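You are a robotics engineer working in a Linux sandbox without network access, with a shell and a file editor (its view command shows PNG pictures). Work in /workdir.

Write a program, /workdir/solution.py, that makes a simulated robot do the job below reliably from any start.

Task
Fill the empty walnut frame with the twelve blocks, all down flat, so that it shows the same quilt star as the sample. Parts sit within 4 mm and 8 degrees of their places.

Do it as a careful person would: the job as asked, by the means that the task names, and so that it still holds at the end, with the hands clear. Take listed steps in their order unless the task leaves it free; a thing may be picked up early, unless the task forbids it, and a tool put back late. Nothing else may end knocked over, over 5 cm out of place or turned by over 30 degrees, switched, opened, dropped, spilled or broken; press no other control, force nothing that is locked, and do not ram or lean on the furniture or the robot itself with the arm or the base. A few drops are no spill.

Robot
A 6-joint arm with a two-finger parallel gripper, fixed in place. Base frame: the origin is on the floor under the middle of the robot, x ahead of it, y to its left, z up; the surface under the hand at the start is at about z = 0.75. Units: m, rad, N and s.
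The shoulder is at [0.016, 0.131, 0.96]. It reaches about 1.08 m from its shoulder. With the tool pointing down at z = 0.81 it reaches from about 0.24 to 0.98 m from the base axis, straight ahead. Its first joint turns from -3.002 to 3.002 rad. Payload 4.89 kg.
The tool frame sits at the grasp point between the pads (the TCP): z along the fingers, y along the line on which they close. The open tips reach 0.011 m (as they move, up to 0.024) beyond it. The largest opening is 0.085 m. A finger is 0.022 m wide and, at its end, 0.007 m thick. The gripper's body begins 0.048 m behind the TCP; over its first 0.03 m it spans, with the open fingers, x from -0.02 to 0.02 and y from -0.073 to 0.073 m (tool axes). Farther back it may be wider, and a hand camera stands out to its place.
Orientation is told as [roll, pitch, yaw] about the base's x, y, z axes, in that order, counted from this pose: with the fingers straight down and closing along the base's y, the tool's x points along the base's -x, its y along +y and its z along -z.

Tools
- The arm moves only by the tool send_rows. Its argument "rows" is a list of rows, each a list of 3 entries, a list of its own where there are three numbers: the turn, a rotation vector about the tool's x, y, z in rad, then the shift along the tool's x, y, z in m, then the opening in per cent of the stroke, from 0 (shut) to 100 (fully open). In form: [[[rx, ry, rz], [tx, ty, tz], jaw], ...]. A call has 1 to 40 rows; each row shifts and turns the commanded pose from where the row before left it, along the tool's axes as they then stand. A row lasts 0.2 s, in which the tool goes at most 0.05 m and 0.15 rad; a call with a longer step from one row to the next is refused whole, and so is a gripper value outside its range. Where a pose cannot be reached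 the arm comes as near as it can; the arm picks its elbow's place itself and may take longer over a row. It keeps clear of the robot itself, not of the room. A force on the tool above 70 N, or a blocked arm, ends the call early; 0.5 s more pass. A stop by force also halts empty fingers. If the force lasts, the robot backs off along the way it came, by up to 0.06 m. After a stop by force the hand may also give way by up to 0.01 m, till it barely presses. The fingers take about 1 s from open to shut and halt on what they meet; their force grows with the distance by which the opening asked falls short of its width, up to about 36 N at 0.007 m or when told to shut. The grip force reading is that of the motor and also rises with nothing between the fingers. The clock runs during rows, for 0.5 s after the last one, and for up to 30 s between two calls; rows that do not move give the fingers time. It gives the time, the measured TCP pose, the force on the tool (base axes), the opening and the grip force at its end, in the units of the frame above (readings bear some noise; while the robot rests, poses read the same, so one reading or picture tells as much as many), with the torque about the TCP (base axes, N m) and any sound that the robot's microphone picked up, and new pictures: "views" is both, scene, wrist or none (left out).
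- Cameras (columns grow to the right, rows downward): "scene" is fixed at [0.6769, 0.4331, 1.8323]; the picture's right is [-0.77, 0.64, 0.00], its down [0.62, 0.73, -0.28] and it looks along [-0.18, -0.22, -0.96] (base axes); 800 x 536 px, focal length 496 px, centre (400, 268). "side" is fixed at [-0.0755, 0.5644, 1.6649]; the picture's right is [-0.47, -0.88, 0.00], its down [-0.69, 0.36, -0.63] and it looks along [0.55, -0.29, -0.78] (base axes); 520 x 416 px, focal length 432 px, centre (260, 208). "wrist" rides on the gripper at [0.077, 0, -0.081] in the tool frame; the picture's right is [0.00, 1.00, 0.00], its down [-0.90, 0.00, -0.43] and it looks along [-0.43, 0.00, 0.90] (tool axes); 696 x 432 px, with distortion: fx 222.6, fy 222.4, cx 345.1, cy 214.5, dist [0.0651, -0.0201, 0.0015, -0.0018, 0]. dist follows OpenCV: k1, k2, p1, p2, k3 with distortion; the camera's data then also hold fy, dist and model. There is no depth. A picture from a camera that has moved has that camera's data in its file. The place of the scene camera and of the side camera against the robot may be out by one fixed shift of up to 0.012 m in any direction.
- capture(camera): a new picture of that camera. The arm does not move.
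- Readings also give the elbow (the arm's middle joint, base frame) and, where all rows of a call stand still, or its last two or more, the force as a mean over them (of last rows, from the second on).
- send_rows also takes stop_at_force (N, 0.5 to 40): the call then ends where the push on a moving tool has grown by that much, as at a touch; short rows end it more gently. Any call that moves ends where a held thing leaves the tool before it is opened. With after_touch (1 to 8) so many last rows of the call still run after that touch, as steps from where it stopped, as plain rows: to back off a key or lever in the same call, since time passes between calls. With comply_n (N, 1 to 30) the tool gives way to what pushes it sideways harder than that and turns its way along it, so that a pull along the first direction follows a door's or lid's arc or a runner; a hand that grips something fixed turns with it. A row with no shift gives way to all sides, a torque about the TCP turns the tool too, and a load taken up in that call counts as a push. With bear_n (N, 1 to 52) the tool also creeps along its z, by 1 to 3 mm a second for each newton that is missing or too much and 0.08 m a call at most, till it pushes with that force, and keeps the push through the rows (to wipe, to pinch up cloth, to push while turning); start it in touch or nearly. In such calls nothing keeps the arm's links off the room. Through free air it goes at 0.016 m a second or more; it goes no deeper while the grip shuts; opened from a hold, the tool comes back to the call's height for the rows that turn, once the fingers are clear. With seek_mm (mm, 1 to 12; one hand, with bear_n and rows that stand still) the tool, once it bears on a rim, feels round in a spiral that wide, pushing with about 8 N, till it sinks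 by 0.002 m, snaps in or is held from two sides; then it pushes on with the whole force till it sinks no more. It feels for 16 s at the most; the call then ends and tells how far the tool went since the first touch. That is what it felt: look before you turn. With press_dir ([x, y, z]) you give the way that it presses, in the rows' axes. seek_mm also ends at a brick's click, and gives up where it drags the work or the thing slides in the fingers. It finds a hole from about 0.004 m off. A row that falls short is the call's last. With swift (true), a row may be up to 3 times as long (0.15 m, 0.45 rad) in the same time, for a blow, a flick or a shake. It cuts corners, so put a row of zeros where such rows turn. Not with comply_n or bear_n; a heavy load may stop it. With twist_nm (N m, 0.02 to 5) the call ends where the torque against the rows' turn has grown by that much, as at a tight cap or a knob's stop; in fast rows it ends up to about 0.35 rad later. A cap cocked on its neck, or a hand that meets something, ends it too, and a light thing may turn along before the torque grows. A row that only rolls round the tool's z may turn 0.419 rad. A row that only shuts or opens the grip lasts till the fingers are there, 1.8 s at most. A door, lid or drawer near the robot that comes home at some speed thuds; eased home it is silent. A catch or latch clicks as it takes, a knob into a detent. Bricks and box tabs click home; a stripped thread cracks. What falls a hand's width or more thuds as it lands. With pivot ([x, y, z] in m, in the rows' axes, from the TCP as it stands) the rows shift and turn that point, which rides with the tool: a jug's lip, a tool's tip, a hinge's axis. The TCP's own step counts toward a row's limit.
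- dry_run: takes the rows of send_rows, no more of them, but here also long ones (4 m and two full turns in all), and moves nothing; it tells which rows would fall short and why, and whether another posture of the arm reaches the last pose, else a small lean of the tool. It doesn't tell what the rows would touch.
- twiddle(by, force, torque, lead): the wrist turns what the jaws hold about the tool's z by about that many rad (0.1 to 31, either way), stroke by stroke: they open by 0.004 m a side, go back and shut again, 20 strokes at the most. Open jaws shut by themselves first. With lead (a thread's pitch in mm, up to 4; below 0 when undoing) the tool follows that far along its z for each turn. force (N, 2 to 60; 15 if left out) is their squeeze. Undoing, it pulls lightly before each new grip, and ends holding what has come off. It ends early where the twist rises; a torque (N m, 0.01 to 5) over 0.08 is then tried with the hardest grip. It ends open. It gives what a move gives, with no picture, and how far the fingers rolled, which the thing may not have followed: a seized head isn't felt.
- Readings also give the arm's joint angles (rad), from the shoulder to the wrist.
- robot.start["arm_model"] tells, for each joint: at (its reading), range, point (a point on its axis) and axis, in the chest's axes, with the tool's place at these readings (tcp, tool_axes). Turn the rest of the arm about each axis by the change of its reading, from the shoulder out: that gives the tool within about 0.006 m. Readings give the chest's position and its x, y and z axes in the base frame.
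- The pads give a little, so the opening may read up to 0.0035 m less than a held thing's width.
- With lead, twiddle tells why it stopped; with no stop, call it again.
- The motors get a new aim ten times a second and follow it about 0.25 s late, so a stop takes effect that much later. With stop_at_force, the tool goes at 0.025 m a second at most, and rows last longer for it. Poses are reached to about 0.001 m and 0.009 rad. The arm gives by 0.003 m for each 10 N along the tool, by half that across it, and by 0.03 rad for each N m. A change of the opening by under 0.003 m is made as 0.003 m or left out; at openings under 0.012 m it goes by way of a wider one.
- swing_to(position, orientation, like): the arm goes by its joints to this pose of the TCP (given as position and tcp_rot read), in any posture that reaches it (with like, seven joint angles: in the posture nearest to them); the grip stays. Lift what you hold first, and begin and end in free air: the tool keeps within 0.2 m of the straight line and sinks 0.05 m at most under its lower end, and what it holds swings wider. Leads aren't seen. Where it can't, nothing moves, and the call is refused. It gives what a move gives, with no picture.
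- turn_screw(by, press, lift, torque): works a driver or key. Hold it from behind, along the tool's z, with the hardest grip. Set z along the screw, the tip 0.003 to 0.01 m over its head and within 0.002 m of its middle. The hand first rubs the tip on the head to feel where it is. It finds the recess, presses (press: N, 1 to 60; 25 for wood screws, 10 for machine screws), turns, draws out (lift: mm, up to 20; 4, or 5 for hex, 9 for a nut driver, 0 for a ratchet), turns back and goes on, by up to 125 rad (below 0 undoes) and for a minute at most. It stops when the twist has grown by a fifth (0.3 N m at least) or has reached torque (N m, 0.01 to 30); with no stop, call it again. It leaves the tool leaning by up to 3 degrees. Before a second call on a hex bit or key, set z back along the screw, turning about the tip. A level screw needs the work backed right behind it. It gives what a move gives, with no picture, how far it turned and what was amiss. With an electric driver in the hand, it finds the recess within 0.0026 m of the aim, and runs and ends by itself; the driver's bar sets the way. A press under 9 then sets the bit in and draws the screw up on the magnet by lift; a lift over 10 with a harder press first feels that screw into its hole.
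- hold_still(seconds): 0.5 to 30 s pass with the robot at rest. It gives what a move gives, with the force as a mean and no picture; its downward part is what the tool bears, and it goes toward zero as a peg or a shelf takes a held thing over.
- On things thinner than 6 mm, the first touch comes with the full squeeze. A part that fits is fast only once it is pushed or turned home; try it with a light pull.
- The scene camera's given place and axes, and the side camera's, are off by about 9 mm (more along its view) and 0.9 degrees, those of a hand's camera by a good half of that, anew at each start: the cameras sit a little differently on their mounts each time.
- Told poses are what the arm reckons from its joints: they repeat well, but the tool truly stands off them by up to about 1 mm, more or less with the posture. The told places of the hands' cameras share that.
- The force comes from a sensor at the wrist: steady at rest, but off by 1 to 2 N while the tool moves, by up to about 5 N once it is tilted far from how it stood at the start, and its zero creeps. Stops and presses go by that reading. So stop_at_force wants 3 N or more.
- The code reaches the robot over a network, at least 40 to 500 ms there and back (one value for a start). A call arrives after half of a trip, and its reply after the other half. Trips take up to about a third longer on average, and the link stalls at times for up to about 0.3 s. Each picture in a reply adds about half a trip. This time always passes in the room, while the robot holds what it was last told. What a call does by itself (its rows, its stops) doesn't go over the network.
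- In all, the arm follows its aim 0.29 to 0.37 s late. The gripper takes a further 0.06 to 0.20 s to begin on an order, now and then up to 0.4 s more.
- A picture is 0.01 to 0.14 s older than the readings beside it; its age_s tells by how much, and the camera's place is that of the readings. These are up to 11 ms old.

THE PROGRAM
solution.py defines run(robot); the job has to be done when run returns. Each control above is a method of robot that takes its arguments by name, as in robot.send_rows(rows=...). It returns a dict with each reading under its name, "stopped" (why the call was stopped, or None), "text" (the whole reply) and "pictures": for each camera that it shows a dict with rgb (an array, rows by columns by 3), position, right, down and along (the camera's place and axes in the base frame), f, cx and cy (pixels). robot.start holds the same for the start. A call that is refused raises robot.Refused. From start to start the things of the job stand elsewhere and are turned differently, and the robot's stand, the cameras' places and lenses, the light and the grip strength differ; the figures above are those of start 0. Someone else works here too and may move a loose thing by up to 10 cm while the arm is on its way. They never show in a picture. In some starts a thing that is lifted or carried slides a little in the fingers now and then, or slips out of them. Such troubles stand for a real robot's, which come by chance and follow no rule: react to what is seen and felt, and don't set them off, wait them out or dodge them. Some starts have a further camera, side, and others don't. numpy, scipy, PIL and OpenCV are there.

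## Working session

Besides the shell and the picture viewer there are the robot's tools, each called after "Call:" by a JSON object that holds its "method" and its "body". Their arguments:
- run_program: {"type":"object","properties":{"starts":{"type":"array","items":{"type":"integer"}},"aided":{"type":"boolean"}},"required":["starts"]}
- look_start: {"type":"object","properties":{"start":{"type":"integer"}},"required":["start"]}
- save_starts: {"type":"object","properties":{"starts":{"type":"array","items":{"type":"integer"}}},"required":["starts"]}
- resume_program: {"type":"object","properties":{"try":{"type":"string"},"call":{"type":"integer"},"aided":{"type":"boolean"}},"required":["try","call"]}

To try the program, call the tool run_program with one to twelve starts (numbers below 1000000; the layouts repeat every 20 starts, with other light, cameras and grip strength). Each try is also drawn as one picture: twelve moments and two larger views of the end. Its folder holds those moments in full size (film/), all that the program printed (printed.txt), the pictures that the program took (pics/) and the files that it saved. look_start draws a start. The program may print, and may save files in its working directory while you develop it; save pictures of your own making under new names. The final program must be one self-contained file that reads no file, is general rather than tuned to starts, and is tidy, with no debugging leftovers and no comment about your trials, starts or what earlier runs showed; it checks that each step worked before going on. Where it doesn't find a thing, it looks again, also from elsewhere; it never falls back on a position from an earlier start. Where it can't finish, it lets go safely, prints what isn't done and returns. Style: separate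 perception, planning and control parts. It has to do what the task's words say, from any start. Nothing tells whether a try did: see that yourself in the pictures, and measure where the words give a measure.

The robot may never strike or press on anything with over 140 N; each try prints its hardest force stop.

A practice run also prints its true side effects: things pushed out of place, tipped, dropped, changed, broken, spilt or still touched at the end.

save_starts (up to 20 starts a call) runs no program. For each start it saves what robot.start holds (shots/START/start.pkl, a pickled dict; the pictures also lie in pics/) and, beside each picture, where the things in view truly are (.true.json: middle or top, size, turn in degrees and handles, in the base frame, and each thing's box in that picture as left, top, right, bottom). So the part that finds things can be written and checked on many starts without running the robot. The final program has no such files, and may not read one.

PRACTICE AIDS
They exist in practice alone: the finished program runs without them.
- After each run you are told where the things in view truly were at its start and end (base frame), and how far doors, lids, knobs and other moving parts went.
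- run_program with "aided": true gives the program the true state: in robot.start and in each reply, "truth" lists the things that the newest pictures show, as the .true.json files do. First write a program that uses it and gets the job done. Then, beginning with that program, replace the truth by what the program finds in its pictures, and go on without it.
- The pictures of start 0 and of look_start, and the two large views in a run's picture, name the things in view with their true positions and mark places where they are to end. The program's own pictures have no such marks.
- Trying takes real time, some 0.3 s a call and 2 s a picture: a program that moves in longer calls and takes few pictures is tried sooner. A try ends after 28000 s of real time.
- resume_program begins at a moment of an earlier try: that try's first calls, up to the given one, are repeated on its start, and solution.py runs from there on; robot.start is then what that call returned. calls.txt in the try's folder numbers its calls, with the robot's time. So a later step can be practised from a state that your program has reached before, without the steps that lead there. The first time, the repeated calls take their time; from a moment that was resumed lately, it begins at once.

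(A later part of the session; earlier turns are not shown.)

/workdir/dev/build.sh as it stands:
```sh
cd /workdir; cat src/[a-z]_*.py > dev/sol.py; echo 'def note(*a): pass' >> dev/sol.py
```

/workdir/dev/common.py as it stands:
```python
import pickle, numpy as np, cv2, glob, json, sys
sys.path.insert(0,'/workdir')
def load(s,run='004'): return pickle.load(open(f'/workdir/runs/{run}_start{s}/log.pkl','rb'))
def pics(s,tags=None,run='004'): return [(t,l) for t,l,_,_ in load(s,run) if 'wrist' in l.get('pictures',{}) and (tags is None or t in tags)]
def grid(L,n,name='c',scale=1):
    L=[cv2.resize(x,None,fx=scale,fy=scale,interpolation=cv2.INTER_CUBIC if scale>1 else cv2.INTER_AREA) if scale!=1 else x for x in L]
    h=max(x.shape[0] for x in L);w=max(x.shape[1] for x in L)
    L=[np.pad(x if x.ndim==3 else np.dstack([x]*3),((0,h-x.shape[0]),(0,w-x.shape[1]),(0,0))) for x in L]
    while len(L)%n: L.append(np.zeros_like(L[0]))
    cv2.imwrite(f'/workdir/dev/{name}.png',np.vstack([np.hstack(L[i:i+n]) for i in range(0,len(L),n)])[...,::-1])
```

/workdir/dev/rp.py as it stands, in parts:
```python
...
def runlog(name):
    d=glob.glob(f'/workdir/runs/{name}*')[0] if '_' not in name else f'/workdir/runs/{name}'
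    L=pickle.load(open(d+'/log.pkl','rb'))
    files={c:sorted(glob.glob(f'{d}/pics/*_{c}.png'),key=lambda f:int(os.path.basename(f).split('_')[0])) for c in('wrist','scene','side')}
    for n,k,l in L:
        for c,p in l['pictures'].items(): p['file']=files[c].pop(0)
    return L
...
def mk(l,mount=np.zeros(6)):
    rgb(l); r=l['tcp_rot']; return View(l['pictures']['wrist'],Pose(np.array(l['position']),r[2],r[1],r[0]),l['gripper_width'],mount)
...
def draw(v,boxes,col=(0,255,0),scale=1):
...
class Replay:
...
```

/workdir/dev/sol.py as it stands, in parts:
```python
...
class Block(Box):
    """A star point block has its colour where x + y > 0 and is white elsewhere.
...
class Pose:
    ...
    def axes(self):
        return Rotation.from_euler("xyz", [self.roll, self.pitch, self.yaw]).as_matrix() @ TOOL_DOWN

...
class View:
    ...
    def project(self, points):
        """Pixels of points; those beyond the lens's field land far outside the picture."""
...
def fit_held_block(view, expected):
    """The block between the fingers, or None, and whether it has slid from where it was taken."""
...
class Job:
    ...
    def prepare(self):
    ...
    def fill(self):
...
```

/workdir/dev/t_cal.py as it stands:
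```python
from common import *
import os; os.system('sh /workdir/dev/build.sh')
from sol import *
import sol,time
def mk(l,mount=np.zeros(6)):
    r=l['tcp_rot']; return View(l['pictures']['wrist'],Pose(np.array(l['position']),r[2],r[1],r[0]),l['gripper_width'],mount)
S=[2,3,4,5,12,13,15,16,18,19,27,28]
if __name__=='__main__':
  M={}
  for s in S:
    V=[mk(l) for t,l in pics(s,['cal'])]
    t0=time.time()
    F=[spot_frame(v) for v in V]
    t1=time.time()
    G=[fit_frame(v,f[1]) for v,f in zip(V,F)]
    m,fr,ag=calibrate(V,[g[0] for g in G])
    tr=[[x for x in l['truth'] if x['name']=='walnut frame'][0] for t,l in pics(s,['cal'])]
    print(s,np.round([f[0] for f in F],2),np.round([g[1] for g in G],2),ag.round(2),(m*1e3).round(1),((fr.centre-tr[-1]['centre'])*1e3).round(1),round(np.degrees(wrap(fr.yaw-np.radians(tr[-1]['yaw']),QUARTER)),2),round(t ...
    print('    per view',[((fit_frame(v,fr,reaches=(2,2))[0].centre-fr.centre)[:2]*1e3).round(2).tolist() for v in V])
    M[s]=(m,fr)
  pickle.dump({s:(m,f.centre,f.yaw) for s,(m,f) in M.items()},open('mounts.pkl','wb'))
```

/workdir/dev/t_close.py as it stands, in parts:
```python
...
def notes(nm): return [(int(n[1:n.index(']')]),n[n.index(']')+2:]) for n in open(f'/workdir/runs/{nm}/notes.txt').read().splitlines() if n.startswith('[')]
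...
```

```bash
cd /workdir && python3 dev/summ.py 010
```

```text
== 010_start41 [321] cpu 78
   [12] cal 5 0.97
   [24] prepared ['y', 'y', 'y', 'r', 'r', 'r', 'r', 't', 't', 't', 't'] [-0.0002  0.0003  0.0057 -0.0036  0.0006  0.0024]
   [66] way [-0.27 -0.25  0.93]
   [145] missed 0.0213 None [-0.4 -0.2  0.4]
   [147] trouble the fingers have not got hold of a teal block
   [153] free yellow [0.594 0.155 0.821] [-0.48  0.61 -0.63] -0.06 -0.31 [-0.31  0.53  0.06]
   [153] around [0.668 0.035 0.77 ] yellow None
   [153] free teal [0.613 0.004 0.762] [-0.05 -0.   -1.  ] 1.41 1.39 [0.86 1.88 0.72]
   [159] free yellow [0.585 0.19  0.797] [ 0.18 -0.59  0.79] -0.17 -0.16 [-0.57  0.29  0.06]
   [159] around [0.668 0.035 0.77 ] yellow None
   [162] unsure yellow False [0.59 0.55 0.25]
   [168] free yellow [0.501 0.363 0.762] [-0.02  0.02 -1.  ] 1.35 1.34 [0.92 1.51 0.57]
   [209] way [-0.3  -0.22  0.93]
   [253] frame [-1.4  1.1  0. ]
   [265] plan teal [ 0.76  -0.038  0.761] None [-0.3   0.35  0.05  1.5 ]
   [271] free teal [ 0.76  -0.038  0.762] [-0.08 -0.02 -1.  ] 1.4 1.38 [0.88 2.03 0.69]
   [271] plan teal [ 0.76  -0.038  0.761] None [-0.3   0.35  0.05  1.5 ]
   [293] held [ 2.9 -1.  -1.2] False
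   [296] balked at [-0.2  0.  21.4] [0.05, -0.06, 0.03]
   [302] balked at [-0.3 -0.2 21.4] [0.01, -0.07, 0.02]
  final ok
== 010_start46 [267] cpu 59
   [12] cal 5 0.88
   [53] held [-6.9 -1.3 -0.1] False
   [72] track 0.73 [601.4 374.6] 0.4
   [84] track 0.75 [601.9 374.7] -0.08
   [191] frame [-1.2 -0.   0. ]
   [199] plan teal [0.743 0.346 0.761] (-0.5, 1.5) [1.43 0.35 0.05 0.12]
   [221] way [-0.76 -0.3   0.58]
   [236] plan teal [0.731 0.674 0.761] (1.5, 0.5) [-0.29  0.35  0.05  0.11]
   [242] free teal [0.731 0.674 0.762] [ 0.01 -0.05 -1.  ] 1.41 1.39 [0.9  1.96 0.66]
   [242] plan teal [0.731 0.674 0.761] (1.5, 0.5) [-0.31  0.35  0.05  0.11]
   [244] way [-0.44 -0.45  0.78]
  final ok
== 010_start47 [296] cpu 65
   [12] cal 5 0.98
   [75] track 0.67 [733.5 355.1] -0.8
   [109] missed 0.0212 None [-0.2 -0.3 -0.4]
   [111] trouble the fingers have not got hold of a red block
   [117] free red [0.647 0.562 0.762] [-0.04 -0.02 -1.  ] 1.26 1.25 [0.85 1.86 0.66]
   [235] way [-0.81  0.06  0.58]
   [251] plan teal [0.868 0.033 0.761] None [-0.32  0.35  0.05  1.52]
   [257] free teal [0.868 0.034 0.761] [-0.05  0.   -1.  ] 1.38 1.37 [0.87 2.05 0.69]
   [257] plan teal [0.868 0.034 0.761] None [-0.33  0.35  0.05  1.52]
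   [259] way [-0.37 -0.02  0.93]
  final ok
== 010_start48 [311] cpu 66
   [12] cal 5 0.97
   [81] floor True [-3.5 -1.   4.4] [0.4, 0.7, 1.2]
   [84] held [ 0.8 -0.1  3. ] False
   [88] balked at [-0.3  0.2  8. ] [-0.06, -0.02, 0.01]
   [129] held [0.2 0.1 4.2] False
   [213] plan red [0.813 0.085 0.761] (-0.5, -1.5) [0.78 0.35 0.05 0.21]
   [219] free red [0.813 0.087 0.761] [ 0.02 -0.03  1.  ] 1.16 1.16 [0.6  1.74 0.64]
   [219] plan red [0.813 0.087 0.761] (-0.5, -1.5) [0.78 0.35 0.05 0.21]
   [221] way [-0.37 -0.04  0.93]
   [229] frame [1.5 0.1 0. ]
   [237] plan yellow [0.76  0.702 0.761] None [-1.41  0.52  0.05  1.54]
   [240] way [-0.45 -0.44  0.78]
   [261] held [ 1.8 -0.5 -2.6] True
   [263] laid True [0.799 0.23  0.761] True [ 1.5 -0.1  4.9]
   [296] frame [-0.4  1.3  0. ]
  final ok
== 010_start49 [324] cpu 70
   [12] cal 5 0.94
   [24] prepared ['y', 'y', 'y', 'y', 'r', 'r', 't', 't', 't', 't'] [ 0.0012 -0.0032  0.0073 -0.0018 -0.0042 -0.0101]
   [50] missed 0.0212 None [-0.5  0.1 -0.1]
   [52] trouble the fingers have not got hold of a yellow block
   [58] free yellow [0.666 0.101 0.762] [-0.04  0.03 -1.  ] 0.81 0.82 [0.51 1.44 0.51]
   [58] free red [0.845 0.213 0.763] [-0.06 -0.02  1.  ] 1.18 1.16 [0.88 1.54 0.54]
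   [58] free red [0.749 0.203 0.762] [-0.08  0.    1.  ] 1.16 1.15 [0.64 1.78 0.63]
   [95] plan yellow [0.763 0.584 0.761] (1.5, 1.5) [0.03 0.17 0.05 0.11]
   [141] missed 0.0481 stopped in row 9: the force on the tool changed by as much as was asked; the commanded pose now lies on the row's line, as far along as the tool got [0.3 0.  1.8]
   [143] trouble the fingers have not got hold of a red block
   [149] recheck (-1.5, -0.5) [-0.1 -2.5  0. ] False
   [149] recheck (-1.5, -1.5) [ -8.  -20.7   0. ] False
   [149] free red [0.767 0.469 0.761] [ 0.   -0.02  1.  ] 1.05 1.05 [0.49 1.6  0.63]
   [200] held [0.8 0.2 2.7] False
   [207] floor True [-0.8  0.   3.9] [0.3, -1.7, -0.2]
   [210] held [0.5 0.2 2.9] False
   [230] frame [ 1.2 -0.1  0. ]
   [256] plan red [0.767 0.469 0.761] (0.5, 1.5) [2.96 0.35 0.04 0.11]
   [267] held [ 1.9 -0.2 -2.2] False
   [270] balked at [-7.9  0.3 21.1] [0.08, -0.03, -0.01]
   [275] balked at [-7.7  0.5 21.7] [0.1, -0.01, -0.01]
   [278] laid True [0.645 0.195 0.761] True [ 0.1 -0.3  9.3]
   [298] plan red [0.847 0.213 0.761] (1.5, -0.5) [1.98 0.17 0.05 0.11]
   [301] way [-0.36 -0.1   0.93]
  final ok
== 010_start50 [293] cpu 55
   [12] cal 5 0.87
   [36] trouble a yellow block has slipped from the fingers
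   [44] free yellow [0.65  0.288 0.778] [ 0.22 -0.16  0.96] 1.22 0.54 [0.69 1.79 0.67]
   [44] plan yellow [0.65  0.288 0.778] None [0.69 0.16 0.05 1.5 ]
   [104] track 0.72 [693.1 321.9] 8.71
   [104] frame [0.2 1.2 0. ]
   [268] plan teal [0.725 0.626 0.761] (-0.5, 1.5) [0.22 0.17 0.05 0.21]
  final ok
```

View /workdir/runs/010_start49/film.png

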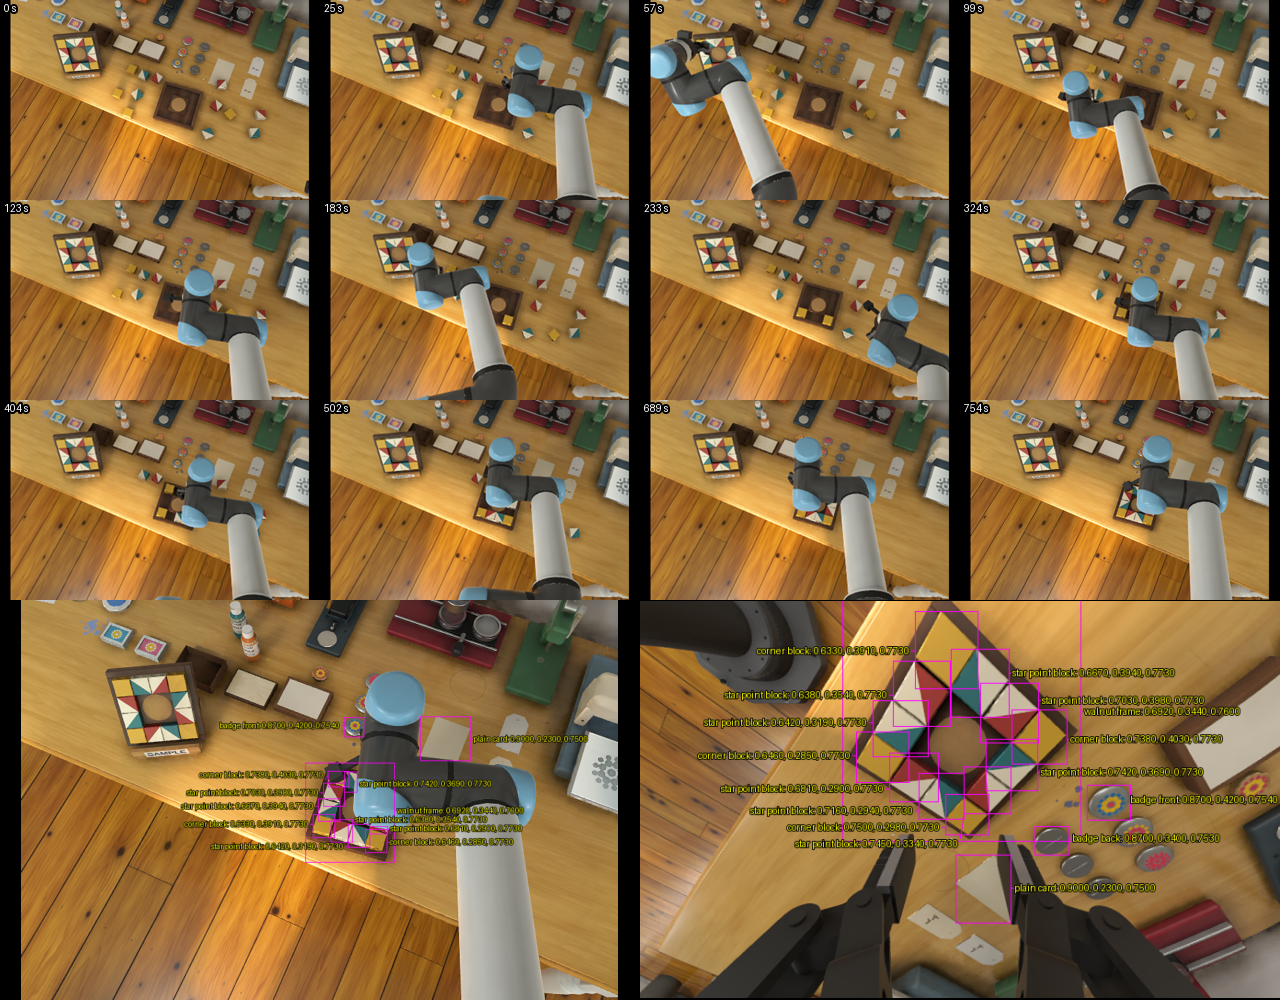

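```bash
cd /workdir && cat dev/sh.py dev/rp.py; sed -n '/^\[256\]/,/^\[298\]/p' runs/010_start49/notes.txt; sed -n '/^\[1[23][0-9]\]/,/^\[149\]/p' runs/010_start49/notes.txt | head -30; echo; sed -n '/^\[4[0-9]\]/,/^\[66\]/p' runs/010_start46/notes.txt | head -20
```

```text
from rp import *
L=runlog(sys.argv[1]); out=[]
for a in sys.argv[2:]:
    i=int(a)
    while 'wrist' not in L[i][2]['pictures']: i-=1
    im=rgb(L[i][2])['pictures']['wrist']['rgb'].copy(); cv2.putText(im,str(i),(5,25),0,.8,(255,255,255),2); out.append(im)
grid(out,3,scale=.8)
from common import *
import os; os.system('sh /workdir/dev/build.sh')
from sol import *
import sol,time
def runlog(name):
    d=glob.glob(f'/workdir/runs/{name}*')[0] if '_' not in name else f'/workdir/runs/{name}'
    L=pickle.load(open(d+'/log.pkl','rb'))
    files={c:sorted(glob.glob(f'{d}/pics/*_{c}.png'),key=lambda f:int(os.path.basename(f).split('_')[0])) for c in('wrist','scene','side')}
    for n,k,l in L:
        for c,p in l['pictures'].items(): p['file']=files[c].pop(0)
    return L
def rgb(l):
    for p in l['pictures'].values():
        if 'rgb' not in p: p['rgb']=cv2.imread(p['file'])[...,::-1].copy()
    return l
def mk(l,mount=np.zeros(6)):
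    rgb(l); r=l['tcp_rot']; return View(l['pictures']['wrist'],Pose(np.array(l['position']),r[2],r[1],r[0]),l['gripper_width'],mount)
def shots(L): return [(i,l) for i,(n,k,l) in enumerate(L) if 'wrist' in l['pictures']]
def draw(v,boxes,col=(0,255,0),scale=1):
    im=cv2.resize(v.rgb,None,fx=scale,fy=scale,interpolation=cv2.INTER_CUBIC) if scale!=1 else v.rgb.copy()
    for b in boxes:
        c=b.corners()
        for i in range(8):
            for j in (1,2,4):
                if not i&j:
                    p=(v.project(np.linspace(c[i],c[i|j],8))+.5)*scale-.5
                    cv2.polylines(im,[(np.clip(p,-3000,3000)*8).astype(np.int32)],False,col,1,cv2.LINE_AA,3)
    return im
class Replay:
    class Refused(Exception): pass
    def __init__(s,L,stop=None): s.L=L; s.i=0; s.start=rgb(L[0][2]); s.stop=stop or len(L)-1
    def __getattr__(s,n):
        def call(**k):
            if s.i>=s.stop: raise StopIteration
            s.i+=1; return rgb(s.L[s.i][2])
        return call
[256] track 1.0 [691.9 343.8] 6.86
[256] placed True 0.94
[256] plan red [0.767 0.469 0.761] (0.5, 1.5) [2.96 0.35 0.04 0.11]
[267] held [ 1.9 -0.2 -2.2] False
[267] track 1.0 [692.1 343.7] 6.83
[267] frame [ 0.3 -0.2  0. ]
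[270] balked at [-7.9  0.3 21.1] [0.08, -0.03, -0.01]
[273] held [ 0.4  0.1 -0.1] False
[273] track 1.0 [692.  343.6] 6.78
[273] frame [-0.1 -0.1  0. ]
[275] balked at [-7.7  0.5 21.7] [0.1, -0.01, -0.01]
[278] laid True [0.645 0.195 0.761] True [ 0.1 -0.3  9.3]
[280] plan red [0.645 0.195 0.761] (0.5, 1.5) [0.89 0.   0.05 0.11]
[290] held [-1.3 -0.3 -0. ] False
[290] track 1.0 [692.3 343.5] 6.74
[290] frame [ 0.4 -0.2  0. ]
[293] in [-0.3 -0.1  2.4] [0.5, -0.5, -1.0]
[295] floor True [ 0.1 -0.  -0.1] [0.0, -0.7, -0.8]
[298] track 1.0 [692.1 343.4] 6.85
[126] held [-0.1 -0.2 -0.2] False
[126] track 1.0 [692.3 342.8] 6.32
[126] frame [-0.2  0.5  0. ]
[130] in [ 0.1 -0.4  3.4] [0.2, -0.7, -0.8]
[132] floor True [0.1 0.5 0.2] [0.2, -0.3, -0.3]
[135] track 1.0 [692.4 342.3] 6.34
[135] placed True 1.0
[135] plan red [0.767 0.469 0.761] (-1.5, 0.5) [2.96 0.   0.05 0.11]
[141] missed 0.0481 stopped in row 9: the force on the tool changed by as much as was asked; the commanded pose now lies on the row's line, as far along as the tool got [0.3 0.  1.8]
[143] trouble the fingers have not got hold of a red block
[149] track 0.97 [691.8 342.6] 6.39

[42] track 1.0 [601.6 374.7] -0.11
[42] placed True 1.0
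[42] plan yellow [0.639 0.524 0.761] (-1.5, 1.5) [2.33 0.   0.05 0.11]
[53] held [-6.9 -1.3 -0.1] False
[53] track 1.0 [602.2 374.7] -0.2
[53] frame [0.7 0.2 0. ]
[56] in [-0.4  0.   3.9] [0.8, -0.3, -0.2]
[58] floor True [0.1 0.8 0.3] [0.3, -0.4, 0.3]
[61] track 1.0 [602.2 374.9] -0.19
[61] placed True 1.0
[61] plan yellow [0.73  0.194 0.761] (1.5, -1.5) [-1.31  0.    0.05  0.11]
[72] held [-0.6  0.9 -0.9] False
[72] track 0.73 [601.4 374.6] 0.4
[72] frame [-0.3  0.2  0. ]
[79] in [ 0.1 -0.3  3.5] [0.2, -0.5, 0.3]
[81] floor True [0.1 0.2 0.9] [0.4, 0.4, 0.0]
[84] track 0.75 [601.9 374.7] -0.08
[84] placed True 1.0
[84] plan teal [0.605 0.191 0.761] (-1.5, -0.5) [0.1  0.   0.05 0.11]
[94] held [ 0.1  0.3 -0.2] False
```

```bash
cd /workdir/dev && cat > calls.py <<'E'
import sys,pickle,numpy as np
L=pickle.load(open(f'/workdir/runs/{sys.argv[1]}/log.pkl','rb'))
for i in range(int(sys.argv[2]),int(sys.argv[3])):
    n,k,l=L[i]; r=k.get('rows',[])
    s=np.sum([x[1] for x in r],0) if r else 0
    print(i,len(r),(np.array(s)*1e3).round(1),round(r[-1][2]) if r else '',k.get('stop_at_force',''),k.get('views',''),'->',round(l['time'],1),np.round(l['position'],4),np.round(l['tcp_rot'],3),l['force'],l['torque'],l['gripper_width'],l['grip_force'],(l['stopped'] or '')[:40],l.get('sound',''))
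E
python3 calls.py 010_start49 136 144; python3 calls.py 010_start49 256 281; python3 sh.py 010_start49 137 256 258 266 272 280
```

```text
136 35 [-70.2  13.8  11.6] 56   -> 341.2 [0.767  0.4688 0.8556] [-2.000e-03  0.000e+00  2.958e+00] [-0.3, -1.0, -1.1] [0.13, -0.04, 0.01] 0.0481 0.1  
137 1 [0. 0. 0.] 56  wrist -> 342.4 [0.767  0.4688 0.8558] [-2.000e-03  0.000e+00  2.958e+00] [0.0, -0.5, -0.7] [0.08, 0.02, 0.01] 0.0481 0.0  
138 1 [0.2 0.5 2.1] 56   -> 344.0 [0.7676 0.4681 0.8537] [-2.000e-03  0.000e+00  2.929e+00] [-0.3, -0.8, -0.9] [0.11, -0.04, 0.01] 0.0481 0.0  
139 10 [-0.5 -0.  45. ] 56 4.0  -> 347.0 [0.7668 0.4684 0.8083] [-2.000e-03  0.000e+00  2.929e+00] [0.2, -1.0, -1.3] [0.14, 0.0, 0.02] 0.0481 0.0  
140 9 [ 0.  0. 25.] 56 4.0  -> 350.1 [0.7668 0.4684 0.7855] [0.    0.    2.929] [0.1, -0.4, 0.2] [0.05, 0.0, 0.03] 0.0481 0.4 stopped in row 9: the force on the tool  
141 1 [0. 0. 0.] 56   -> 351.3 [0.7669 0.4684 0.7856] [-2.000e-03  0.000e+00  2.929e+00] [-0.1, -0.4, -0.2] [0.04, 0.0, 0.03] 0.0481 0.0  
142 5 [  0.2  -0.  -68.1] 56   -> 353.3 [0.7668 0.4683 0.8538] [-2.000e-03  0.000e+00  2.929e+00] [0.4, -0.9, -0.9] [0.12, 0.05, 0.02] 0.0481 0.1  
143 11 [ -9.2  -3.5 -27.4] 56   -> 356.6 [0.7644 0.4749 0.8821] [ 0.    -0.297  1.983] [-0.8, -1.1, -0.2] [0.16, -0.1, -0.04] 0.0481 0.2  
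256 1 [0. 0. 0.] 48   -> 603.0 [0.6816 0.2895 0.8649] [ 0.003 -0.004  0.115] [0.5, -0.7, -2.5] [0.11, 0.05, -0.01] 0.0412 0.0  
257 26 [-132.1  -26.4   -6.2] 48   -> 609.3 [0.7364 0.4744 0.8513] [2.000e-03 3.510e-01 2.953e+00] [0.4, -1.0, -2.0] [0.11, -0.05, 0.05] 0.0412 0.2  
258 1 [0. 0. 0.] 48  wrist -> 610.5 [0.7364 0.4743 0.8513] [2.000e-03 3.510e-01 2.951e+00] [0.3, -1.0, -1.9] [0.11, -0.07, 0.04] 0.0412 0.1  
259 1 [ 0.6  0.4 -0.4] 48   -> 612.1 [0.7367 0.4735 0.8522] [2.000e-03 3.490e-01 2.973e+00] [0.3, -1.0, -1.2] [0.13, -0.01, 0.05] 0.0412 0.1  
260 10 [-0.2 -0.3 45.3] 48 4.0  -> 615.1 [0.752  0.4713 0.81  ] [2.000e-03 3.510e-01 2.972e+00] [1.0, -1.3, -1.7] [0.18, 0.05, 0.06] 0.0412 0.0  
261 9 [-0.  0. 25.] 48 4.0  -> 618.0 [0.7609 0.4689 0.7861] [2.000e-03 3.490e-01 2.972e+00] [0.2, -0.3, -1.1] [0.03, -0.03, 0.02] 0.0412 0.1  
262 1 [0. 0. 0.] 25   -> 619.5 [0.7608 0.469  0.7864] [2.000e-03 3.490e-01 2.972e+00] [0.7, -0.3, -0.5] [0.03, 0.04, 0.01] 0.034 35.0  
263 2 [ 1.4  0.  -3.8] 25   -> 621.0 [0.7608 0.4694 0.7906] [2.000e-03 3.490e-01 2.972e+00] [0.4, -0.7, -2.0] [0.09, -0.05, 0.02] 0.034 34.6  
264 8 [ 12.6   0.1 -34.6] 25 4.0  -> 623.6 [0.7608 0.4692 0.8266] [2.000e-03 3.490e-01 2.972e+00] [0.6, -0.7, -2.2] [0.07, -0.01, 0.02] 0.034 34.8  
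265 23 [44.8 37.5 15.5] 25   -> 629.2 [0.7092 0.3998 0.8283] [-0.009  0.351  0.114] [0.6, -0.4, -1.2] [0.06, 0.12, -0.01] 0.034 34.6  
266 1 [0. 0. 0.] 25  wrist -> 630.4 [0.7092 0.3998 0.8281] [-0.009  0.351  0.115] [0.4, -0.2, -1.0] [0.04, 0.09, 0.0] 0.034 34.7  
267 1 [-2.6 -0.9  2.7] 25   -> 632.2 [0.7107 0.3994 0.8248] [-0.009  0.351  0.115] [-0.4, -0.8, -1.6] [0.12, 0.0, -0.05] 0.034 34.9  
268 10 [-6.2  0.2 17. ] 25 4.0  -> 634.4 [0.7103 0.3992 0.8185] [-0.009  0.351  0.115] [0.0, -1.5, -0.4] [0.18, 0.06, -0.02] 0.034 34.7 stopped in row 6: the force on the tool  
269 6 [-4.1  0.1 11.1] 25 4.0  -> 635.8 [0.7107 0.3989 0.8182] [-0.009  0.351  0.115] [-0.5, -0.7, -0.2] [0.08, -0.03, -0.01] 0.034 34.4 stopped in row 3: the force on the tool  
270 2 [ 2.2 -0.1 -6.1] 25   -> 637.2 [0.7106 0.3989 0.8242] [-0.009  0.351  0.115] [-0.1, -1.2, -1.6] [0.15, 0.07, -0.07] 0.034 35.0  
271 2 [-0.1  0.1 -0.6] 25   -> 638.7 [0.7119 0.3994 0.8251] [0.    0.355 0.117] [-0.1, -0.3, -1.3] [0.02, 0.07, 0.0] 0.034 34.5  
272 1 [0. 0. 0.] 25  wrist -> 639.9 [0.7119 0.3994 0.8251] [0.    0.355 0.117] [-0.3, -0.2, -1.3] [0.01, 0.05, 0.0] 0.034 34.8  
273 10 [-6.5  0.  17.5] 25 4.0  -> 642.6 [0.7114 0.3992 0.8186] [0.    0.355 0.117] [-0.5, -0.8, -0.6] [0.11, -0.01, -0.02] 0.034 35.0 stopped in row 6: the force on the tool  
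274 7 [-4.2  0.  11.4] 25 4.0  -> 644.1 [0.7114 0.3993 0.8184] [0.    0.355 0.117] [-0.4, -0.5, -0.5] [0.1, -0.01, -0.01] 0.034 34.9 stopped in row 3: the force on the tool  
275 2 [ 2.1  0.  -5.6] 25   -> 645.6 [0.7113 0.3993 0.8246] [0.    0.355 0.117] [-0.3, -1.1, -1.8] [0.14, 0.03, -0.04] 0.034 34.8  
276 7 [ 127.7 -149.8   47.4] 25   -> 648.0 [0.6502 0.2008 0.823 ] [0.002 0.346 0.885] [0.5, -1.1, -1.9] [0.12, 0.14, -0.05] 0.034 35.1  
277 22 [-18.   -0.1  49.9] 25 4.0  -> 651.9 [0.6501 0.2008 0.7927] [0.002 0.344 0.883] [0.9, -0.6, -1.4] [0.06, 0.13, -0.04] 0.034 34.9 stopped in row 15: the force on the tool 
278 1 [0. 0. 0.] 56   -> 653.5 [0.6502 0.2008 0.7929] [0.002 0.344 0.883] [0.8, -0.8, -1.3] [0.09, 0.13, -0.04] 0.0481 0.0  
279 5 [  0.   0. -70.] 56   -> 655.5 [0.6657 0.2192 0.859 ] [0.002 0.344 0.883] [0.3, -1.0, -1.9] [0.07, 0.09, -0.07] 0.0481 0.0  
280 1 [0. 0. 0.] 56   -> 657.3 [0.6657 0.2191 0.8589] [0.002 0.344 0.883] [0.5, -1.1, -2.0] [0.08, 0.12, -0.08] 0.0481 0.1  
```

View /workdir/dev/c.png

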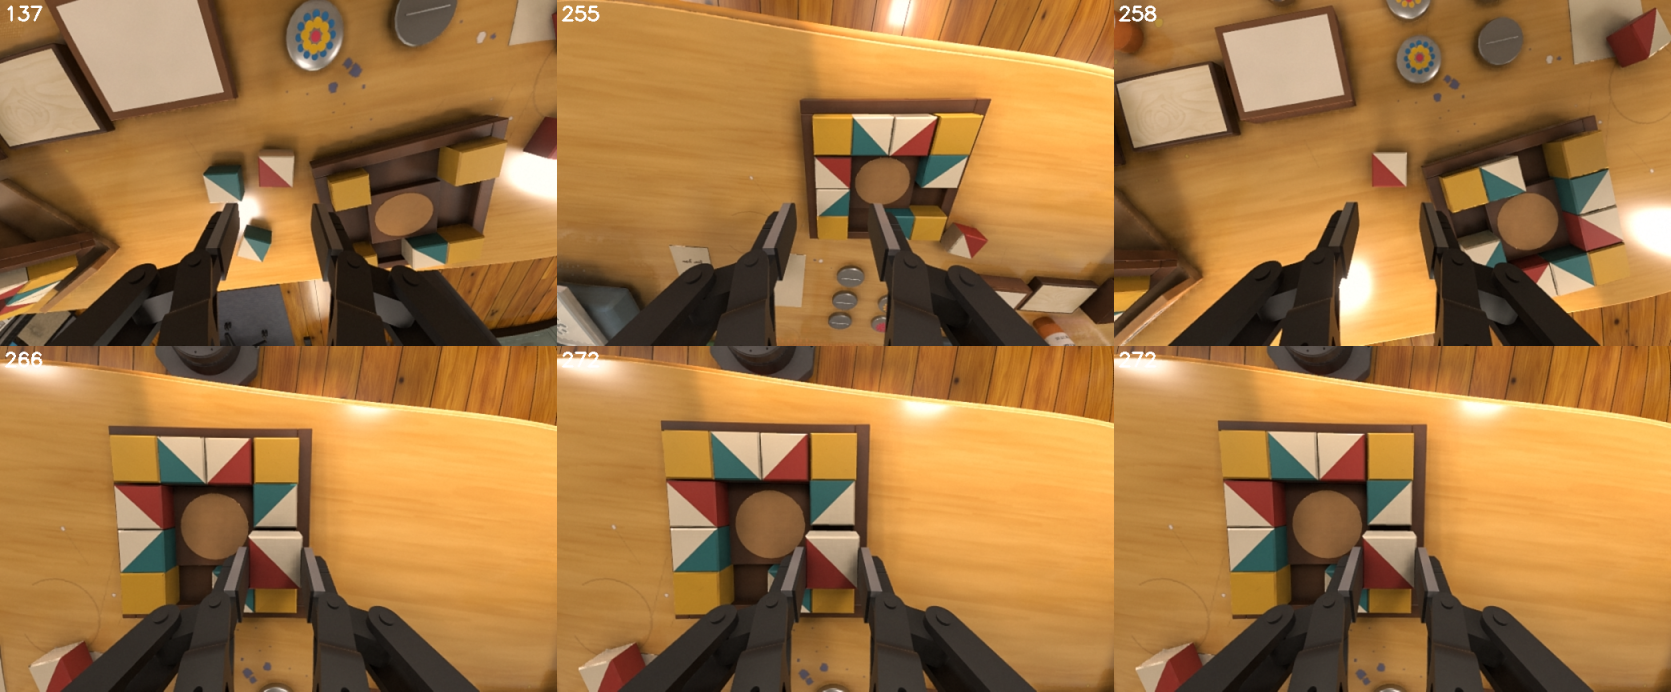

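```bash
cd /workdir/dev && cat t_held.py; cat common.py; cat t_replay.py; grep -n "prepared" ../runs/010_start49/notes.txt
```

```text
from t_cal import *
L=pickle.load(open('../runs/003_start1/log.pkl','rb'))
out=[]
for t,l in [(e[0],e[1]) for e in L]:
    if t in('grip','lift','hover','at'):
        out.append(l['pictures']['wrist']['rgb'])
grid(out[:6]+out[7:13],3,scale=0.75)
import pickle, numpy as np, cv2, glob, json, sys
sys.path.insert(0,'/workdir')
def load(s,run='004'): return pickle.load(open(f'/workdir/runs/{run}_start{s}/log.pkl','rb'))
def pics(s,tags=None,run='004'): return [(t,l) for t,l,_,_ in load(s,run) if 'wrist' in l.get('pictures',{}) and (tags is None or t in tags)]
def grid(L,n,name='c',scale=1):
    L=[cv2.resize(x,None,fx=scale,fy=scale,interpolation=cv2.INTER_CUBIC if scale>1 else cv2.INTER_AREA) if scale!=1 else x for x in L]
    h=max(x.shape[0] for x in L);w=max(x.shape[1] for x in L)
    L=[np.pad(x if x.ndim==3 else np.dstack([x]*3),((0,h-x.shape[0]),(0,w-x.shape[1]),(0,0))) for x in L]
    while len(L)%n: L.append(np.zeros_like(L[0]))
    cv2.imwrite(f'/workdir/dev/{name}.png',np.vstack([np.hstack(L[i:i+n]) for i in range(0,len(L),n)])[...,::-1])
from rp import *
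from t_close import runs
np.set_printoptions(suppress=True,linewidth=200)
def prepared(nm):
    L=runlog(nm); R=Replay(L); J=Job(R); S=[l for i,l in shots(L)][1:]
    def look():
        return mk(S.pop(0),J.arm.mount)
    J.arm.look=look; J.arm.grip=lambda o:None; J.travel=lambda g:None
    J.prepare(); return J,L
def simulate(J):
    sc,R=J.scene,J.reach; o=[]; here=Pose(np.array(J.start['position']))
    for i in range(24):
        tr=plan_transfer(sc,R)
        if tr is None: break
        g,p=tr; b=g.block; gc=grasp_cost(sc,R,g)
        p1=plan_path(sc,R,here,g.pose.backed(LOOK_BACK),None)
        sc.loose.remove(b); hv=R.holding(g.held,hovering(p.target)); a=R.holding(g.held,hovering(g.block))
        p2=plan_path(sc,R,a,hv,g.held); lean=round(np.degrees(np.arccos(min(1,-g.pose.axes[2,2]))))
        o.append(f"{b.colour[0]}{'' if p.cell else 'P'}{lean or ''}{'n'*(g.opening<WIDE)}{'' if g.shows_block else 'L'}"+('^%d'%round((p2[0].position[2]-a.position[2])*100) if p2[0].position[2]>a.position[2]+1e-4 else '')+(f'({gc:.1f},{p.cost:.1f})' if gc+p.cost>0.5 else ''))
        if p.cell: sc.filled.add(p.cell)
        else: sc.loose.append(p.target)
        here=hv.backed(0.04)
    return ' '.join(o)
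if __name__=='__main__':
  for nm in runs(sys.argv[1:]):
    t0=time.time(); J,L=prepared(nm); n=len(J.scene.loose); t1=time.time()
    print(nm,n,simulate(J),len(J.scene.filled),round(t1-t0),round(time.time()-t1))
2:[24] prepared ['y', 'y', 'y', 'y', 'r', 'r', 't', 't', 't', 't'] [ 0.0012 -0.0032  0.0073 -0.0018 -0.0042 -0.0101]
```

```bash
cd /workdir/dev && cat build.sh; cat > t_hcases.py <<'E'
from rp import *
import copy as cp
for nm in sys.argv[1:]:
    L=runlog(nm); R=Replay(L); C=[]
    f=sol.fit_held_block
    def hook(view,expected):
        r=f(view,expected)
        C.append(dict(i=R.i,nm=nm,exp=dict(vars(expected)),mount=J.arm.mount.copy()))
        return r
    sol.fit_held_block=hook; sol.note=lambda *a:None
    J=Job(R)
    try:
        J.prepare(); J.fill()
    except (StopIteration,KeyError,RuntimeError) as e: print('ended',repr(e))
    sol.fit_held_block=f
    print(nm,R.i,len(L),len(C)); pickle.dump(C,open(f'held_{nm}.pkl','wb'))
E
(python3 t_hcases.py 010_start49 010_start41 010_start46 & python3 t_hcases.py 010_start47 010_start48 010_start50; wait)
```

```text
cd /workdir; cat src/[a-z]_*.py > dev/sol.py; echo 'def note(*a): pass' >> dev/sol.py
Trying again, as the fingers have not got hold of a red block.
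010_start47 294 296 12
010_start48 309 311 15
Trying again, as a yellow block has slipped from the fingers.
010_start50 291 293 12
Trying again, as the fingers have not got hold of a yellow block.
Trying again, as the fingers have not got hold of a red block.
010_start49 322 324 15
Trying again, as the fingers have not got hold of a teal block.
010_start41 319 321 14
010_start46 265 267 12
```

```bash
cd /workdir/dev && cat > t_h2.py <<'E'
from rp import *
np.set_printoptions(suppress=True,linewidth=200)
def case(nm,i):
    L=runlog(nm); c=min(pickle.load(open(f'held_{nm}.pkl','rb')),key=lambda c:abs(c['i']-i))
    return mk(L[c['i']][2],c['mount']),Block(**c['exp'])
if __name__=='__main__':
  out=[]
  for a in sys.argv[1:]:
    nm,i=a.split(':'); v,e=case('010_start'+nm,int(i)); b,slid=fit_held_block(v,e)
    print(a,slid,((b.centre-e.centre)@v.tool.axes*1e3).round(1),np.degrees(Rotation.from_matrix(b.axes@e.axes.T).as_rotvec()@v.tool.axes).round(1))
    s=5; c=(v.project(e.centre)*s).astype(int)
    for im in (draw(v,[],scale=s),draw(v,[e],(0,255,0),s),draw(v,[b],(0,255,255),s)):
        out.append(im[c[1]-260:c[1]+260,c[0]-260:c[0]+260])
  grid(out,3)
E
python3 t_h2.py 49:266 41:292 48:260
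```

```text
49:266 False [ 1.9 -0.2 -2.2] [-0.  -0.1  0. ]
41:292 False [ 2.9 -1.  -1.2] [ 0.  -0.3  0. ]
48:260 True [ 1.8 -0.5 -2.6] [-0.   8.3 -0. ]
```

View /workdir/dev/c.png

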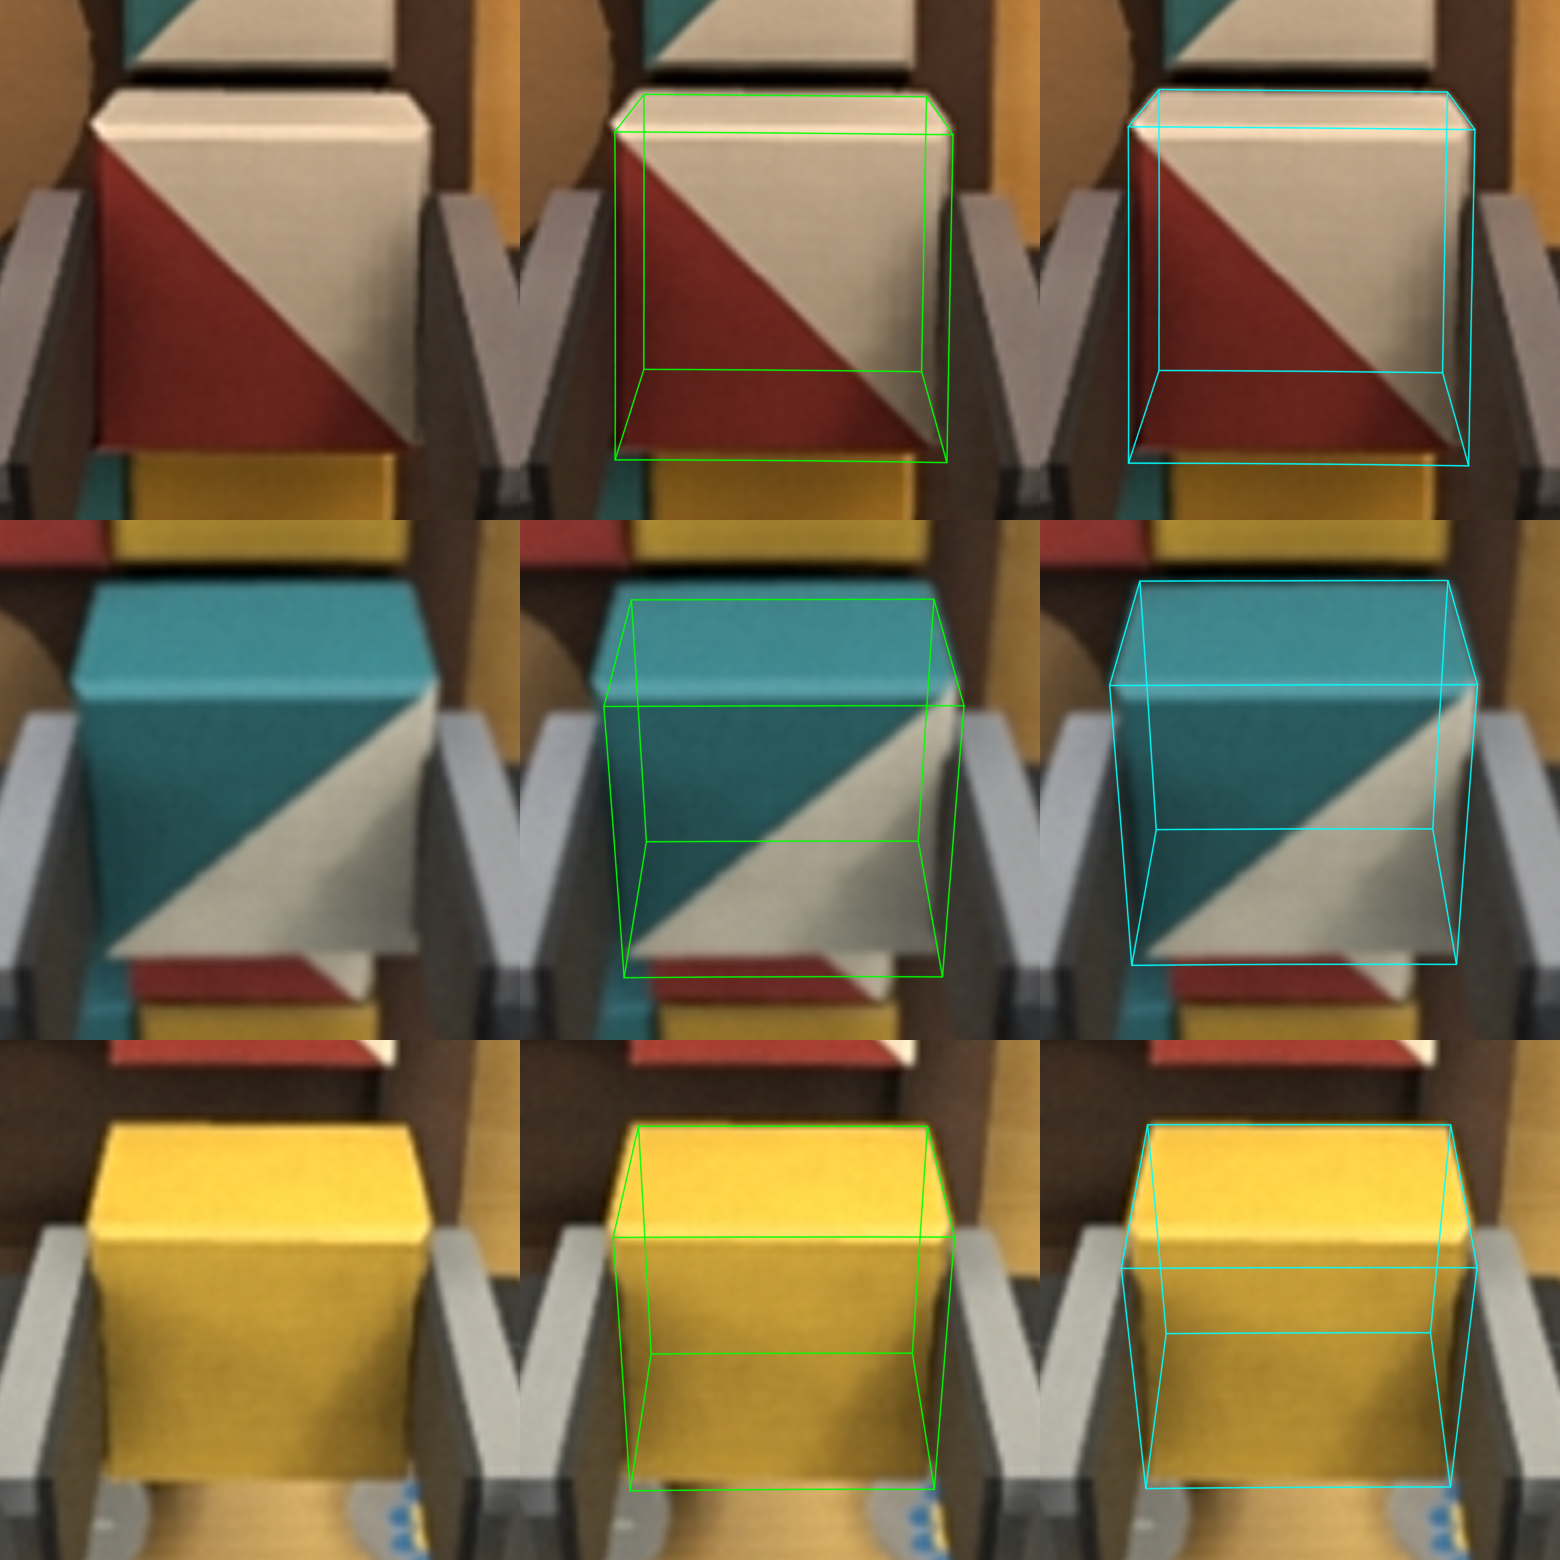

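```bash
cd /workdir/dev && cat > t_hstat.py <<'E'
import glob,re,sys,numpy as np,os
np.set_printoptions(suppress=True,linewidth=200)
num=lambda s:[float(x) for x in re.findall(r'-?\d+\.\d*',s)]
for d in sorted(sum([glob.glob(f'/workdir/runs/{a}*') for a in sys.argv[1:]],[])):
    o=[];h=None
    for n in open(d+'/notes.txt').read().splitlines():
        w=n.split()
        if len(w)<2: continue
        if w[1]=='plan': h=None; lean=num(n.split('[')[-1])[1]; col=w[2][0]
        if w[1]=='held' and 'None' not in n and h is None: h=num(n.split(']',1)[1])
        if w[1]=='floor' and h and h!='x':
            f=num(n.split(']',1)[1]); o.append(f"{col}{'L' if lean>0.05 else ''}({h[0]:.1f},{h[2]:.1f}|{h[2]+f[2]:.1f})"); h='x'
    print(os.path.basename(d),' '.join(o))
E
python3 t_hstat.py 008 009 010
```

```text
008_start12 y(-0.1,-0.5|0.3) y(0.3,-1.6|0.2) y(0.2,-0.6|-0.1) y(-0.2,-0.7|0.3) t(-0.0,-0.6|-0.1) r(-0.6,-0.7|0.1) r(-0.7,-0.5|0.3) t(-0.1,-0.6|0.1) t(-0.5,-0.4|0.1) r(0.4,-0.4|0.1) t(0.8,-1.3|0.3) r(1.1,-1.1|0.3)
008_start3 y(-0.8,-0.6|0.1) y(-0.9,-0.7|0.1) y(-0.1,-0.7|-0.1) y(0.6,-0.7|0.2) r(0.4,-0.9|0.1) t(0.6,-0.9|0.1) t(1.8,-0.9|0.2) r(0.1,-0.3|-0.2) t(0.5,-1.6|-0.4) t(0.5,-0.4|0.2) r(-0.4,-0.5|0.0) r(0.7,-0.9|-0.1)
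009_start18 y(0.2,-0.7|0.0) y(1.0,2.8|5.5) y(-0.9,0.1|0.1) y(-1.2,-0.8|-0.1) y(-0.1,2.7|4.5) t(-0.2,-0.1|0.2) r(0.2,2.3|2.8) y(-1.0,-0.4|0.2) t(-1.7,0.1|0.1) r(-0.2,-0.4|-0.1) r(0.2,-0.0|0.5) r(-0.6,-0.3|0.0) tL(-1.5,0.4|0.2) t(0.2,-0.3|3.0)
009_start23 y(-0.3,-0.5|-0.4) y(-0.4,-0.5|0.1) y(-0.9,-0.4|-0.1) yL(-0.6,0.3|0.4) r(-0.1,-0.5|0.3) t(-0.6,-0.8|0.1) r(0.3,-0.4|0.2) t(0.5,-0.7|0.1) r(-0.4,-0.3|0.2) t(1.1,-0.6|0.0) t(-0.9,-0.3|-0.1) rL(-0.5,1.1|-0.3)
009_start5 y(0.2,-0.7|0.1) y(-0.1,-0.8|0.2) y(-0.4,-0.6|-0.2) t(-0.1,-0.4|0.0) r(0.4,-1.2|0.0) r(0.9,-1.4|-0.2) t(0.6,-0.6|0.3) r(-0.7,-0.5|0.0) r(1.4,-0.9|-0.1) y(1.0,-1.5|-0.3) t(0.6,-0.5|-0.1) tL(-0.7,0.3|0.6)
010_start41 y(-1.4,0.0|0.1) y(-0.1,-0.1|0.0) y(-0.3,-0.6|0.4) r(-0.3,0.1|0.1) r(0.0,-1.1|0.3) r(-1.3,-0.4|0.0) y(0.2,-0.5|0.1) t(0.0,-0.7|0.2) t(0.9,-0.1|0.2) r(0.7,-0.8|0.2) t(1.3,-0.8|0.0) t(2.9,-1.2|0.6)
010_start46 y(0.4,-0.5|-0.2) y(-6.9,-0.1|0.2) y(-0.6,-0.9|0.0) t(0.1,-0.2|0.1) t(-0.7,-0.4|0.3) r(0.2,-0.5|0.1) r(-1.2,-0.2|-0.1) r(-0.4,-0.2|0.3) r(-0.1,-0.4|0.1) tL(1.3,-1.2|0.4) y(-1.6,-1.2|-0.7) tL(-0.3,0.5|0.2)
010_start47 y(0.2,-0.8|0.0) y(-0.3,-0.7|-0.1) y(-0.8,-0.2|0.0) y(-0.9,-0.2|0.1) r(1.7,1.7|2.4) r(-0.7,0.2|0.0) r(0.2,-0.4|0.0) t(0.7,-0.5|0.1) r(0.1,-0.7|0.1) t(0.7,-0.4|0.4) t(-0.4,0.1|0.2) t(0.1,-0.5|0.0)
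010_start48 y(-0.8,-0.6|0.1) y(-0.6,-0.8|0.0) y(-0.8,-0.2|4.2) r(-0.6,-0.2|0.0) t(0.2,4.2|5.3) t(-0.2,-0.4|0.2) t(0.2,1.0|1.6) r(-0.6,-0.5|0.0) r(-0.7,-0.2|0.0) rL(-1.8,0.6|0.7) y(-0.2,-0.4|-0.1) t(1.1,-0.8|-0.3)
010_start49 y(0.0,-0.4|0.3) y(-0.8,0.0|0.2) y(-0.3,-0.4|0.1) yL(-1.0,0.8|0.6) t(-0.1,-0.2|0.0) t(0.5,-0.0|0.6) r(-0.3,-0.8|0.0) t(0.8,2.7|6.6) t(-0.2,-0.3|0.0) r(-0.5,-0.1|0.0) r(-1.3,-0.0|-0.1) rL(-1.2,-0.2|-0.4)
010_start50 y(-0.7,-1.1|-0.3) y(-1.3,-0.6|0.1) y(0.3,-0.6|0.0) y(-0.5,-0.8|0.0) t(0.3,-0.3|0.1) t(-0.1,-0.1|0.3) t(0.2,-0.4|0.2) r(1.1,-0.5|-0.1) r(-1.3,-0.1|0.3) r(-0.3,-0.5|-0.1) r(-0.2,-0.5|0.3) tL(-0.4,0.1|-0.2)
```

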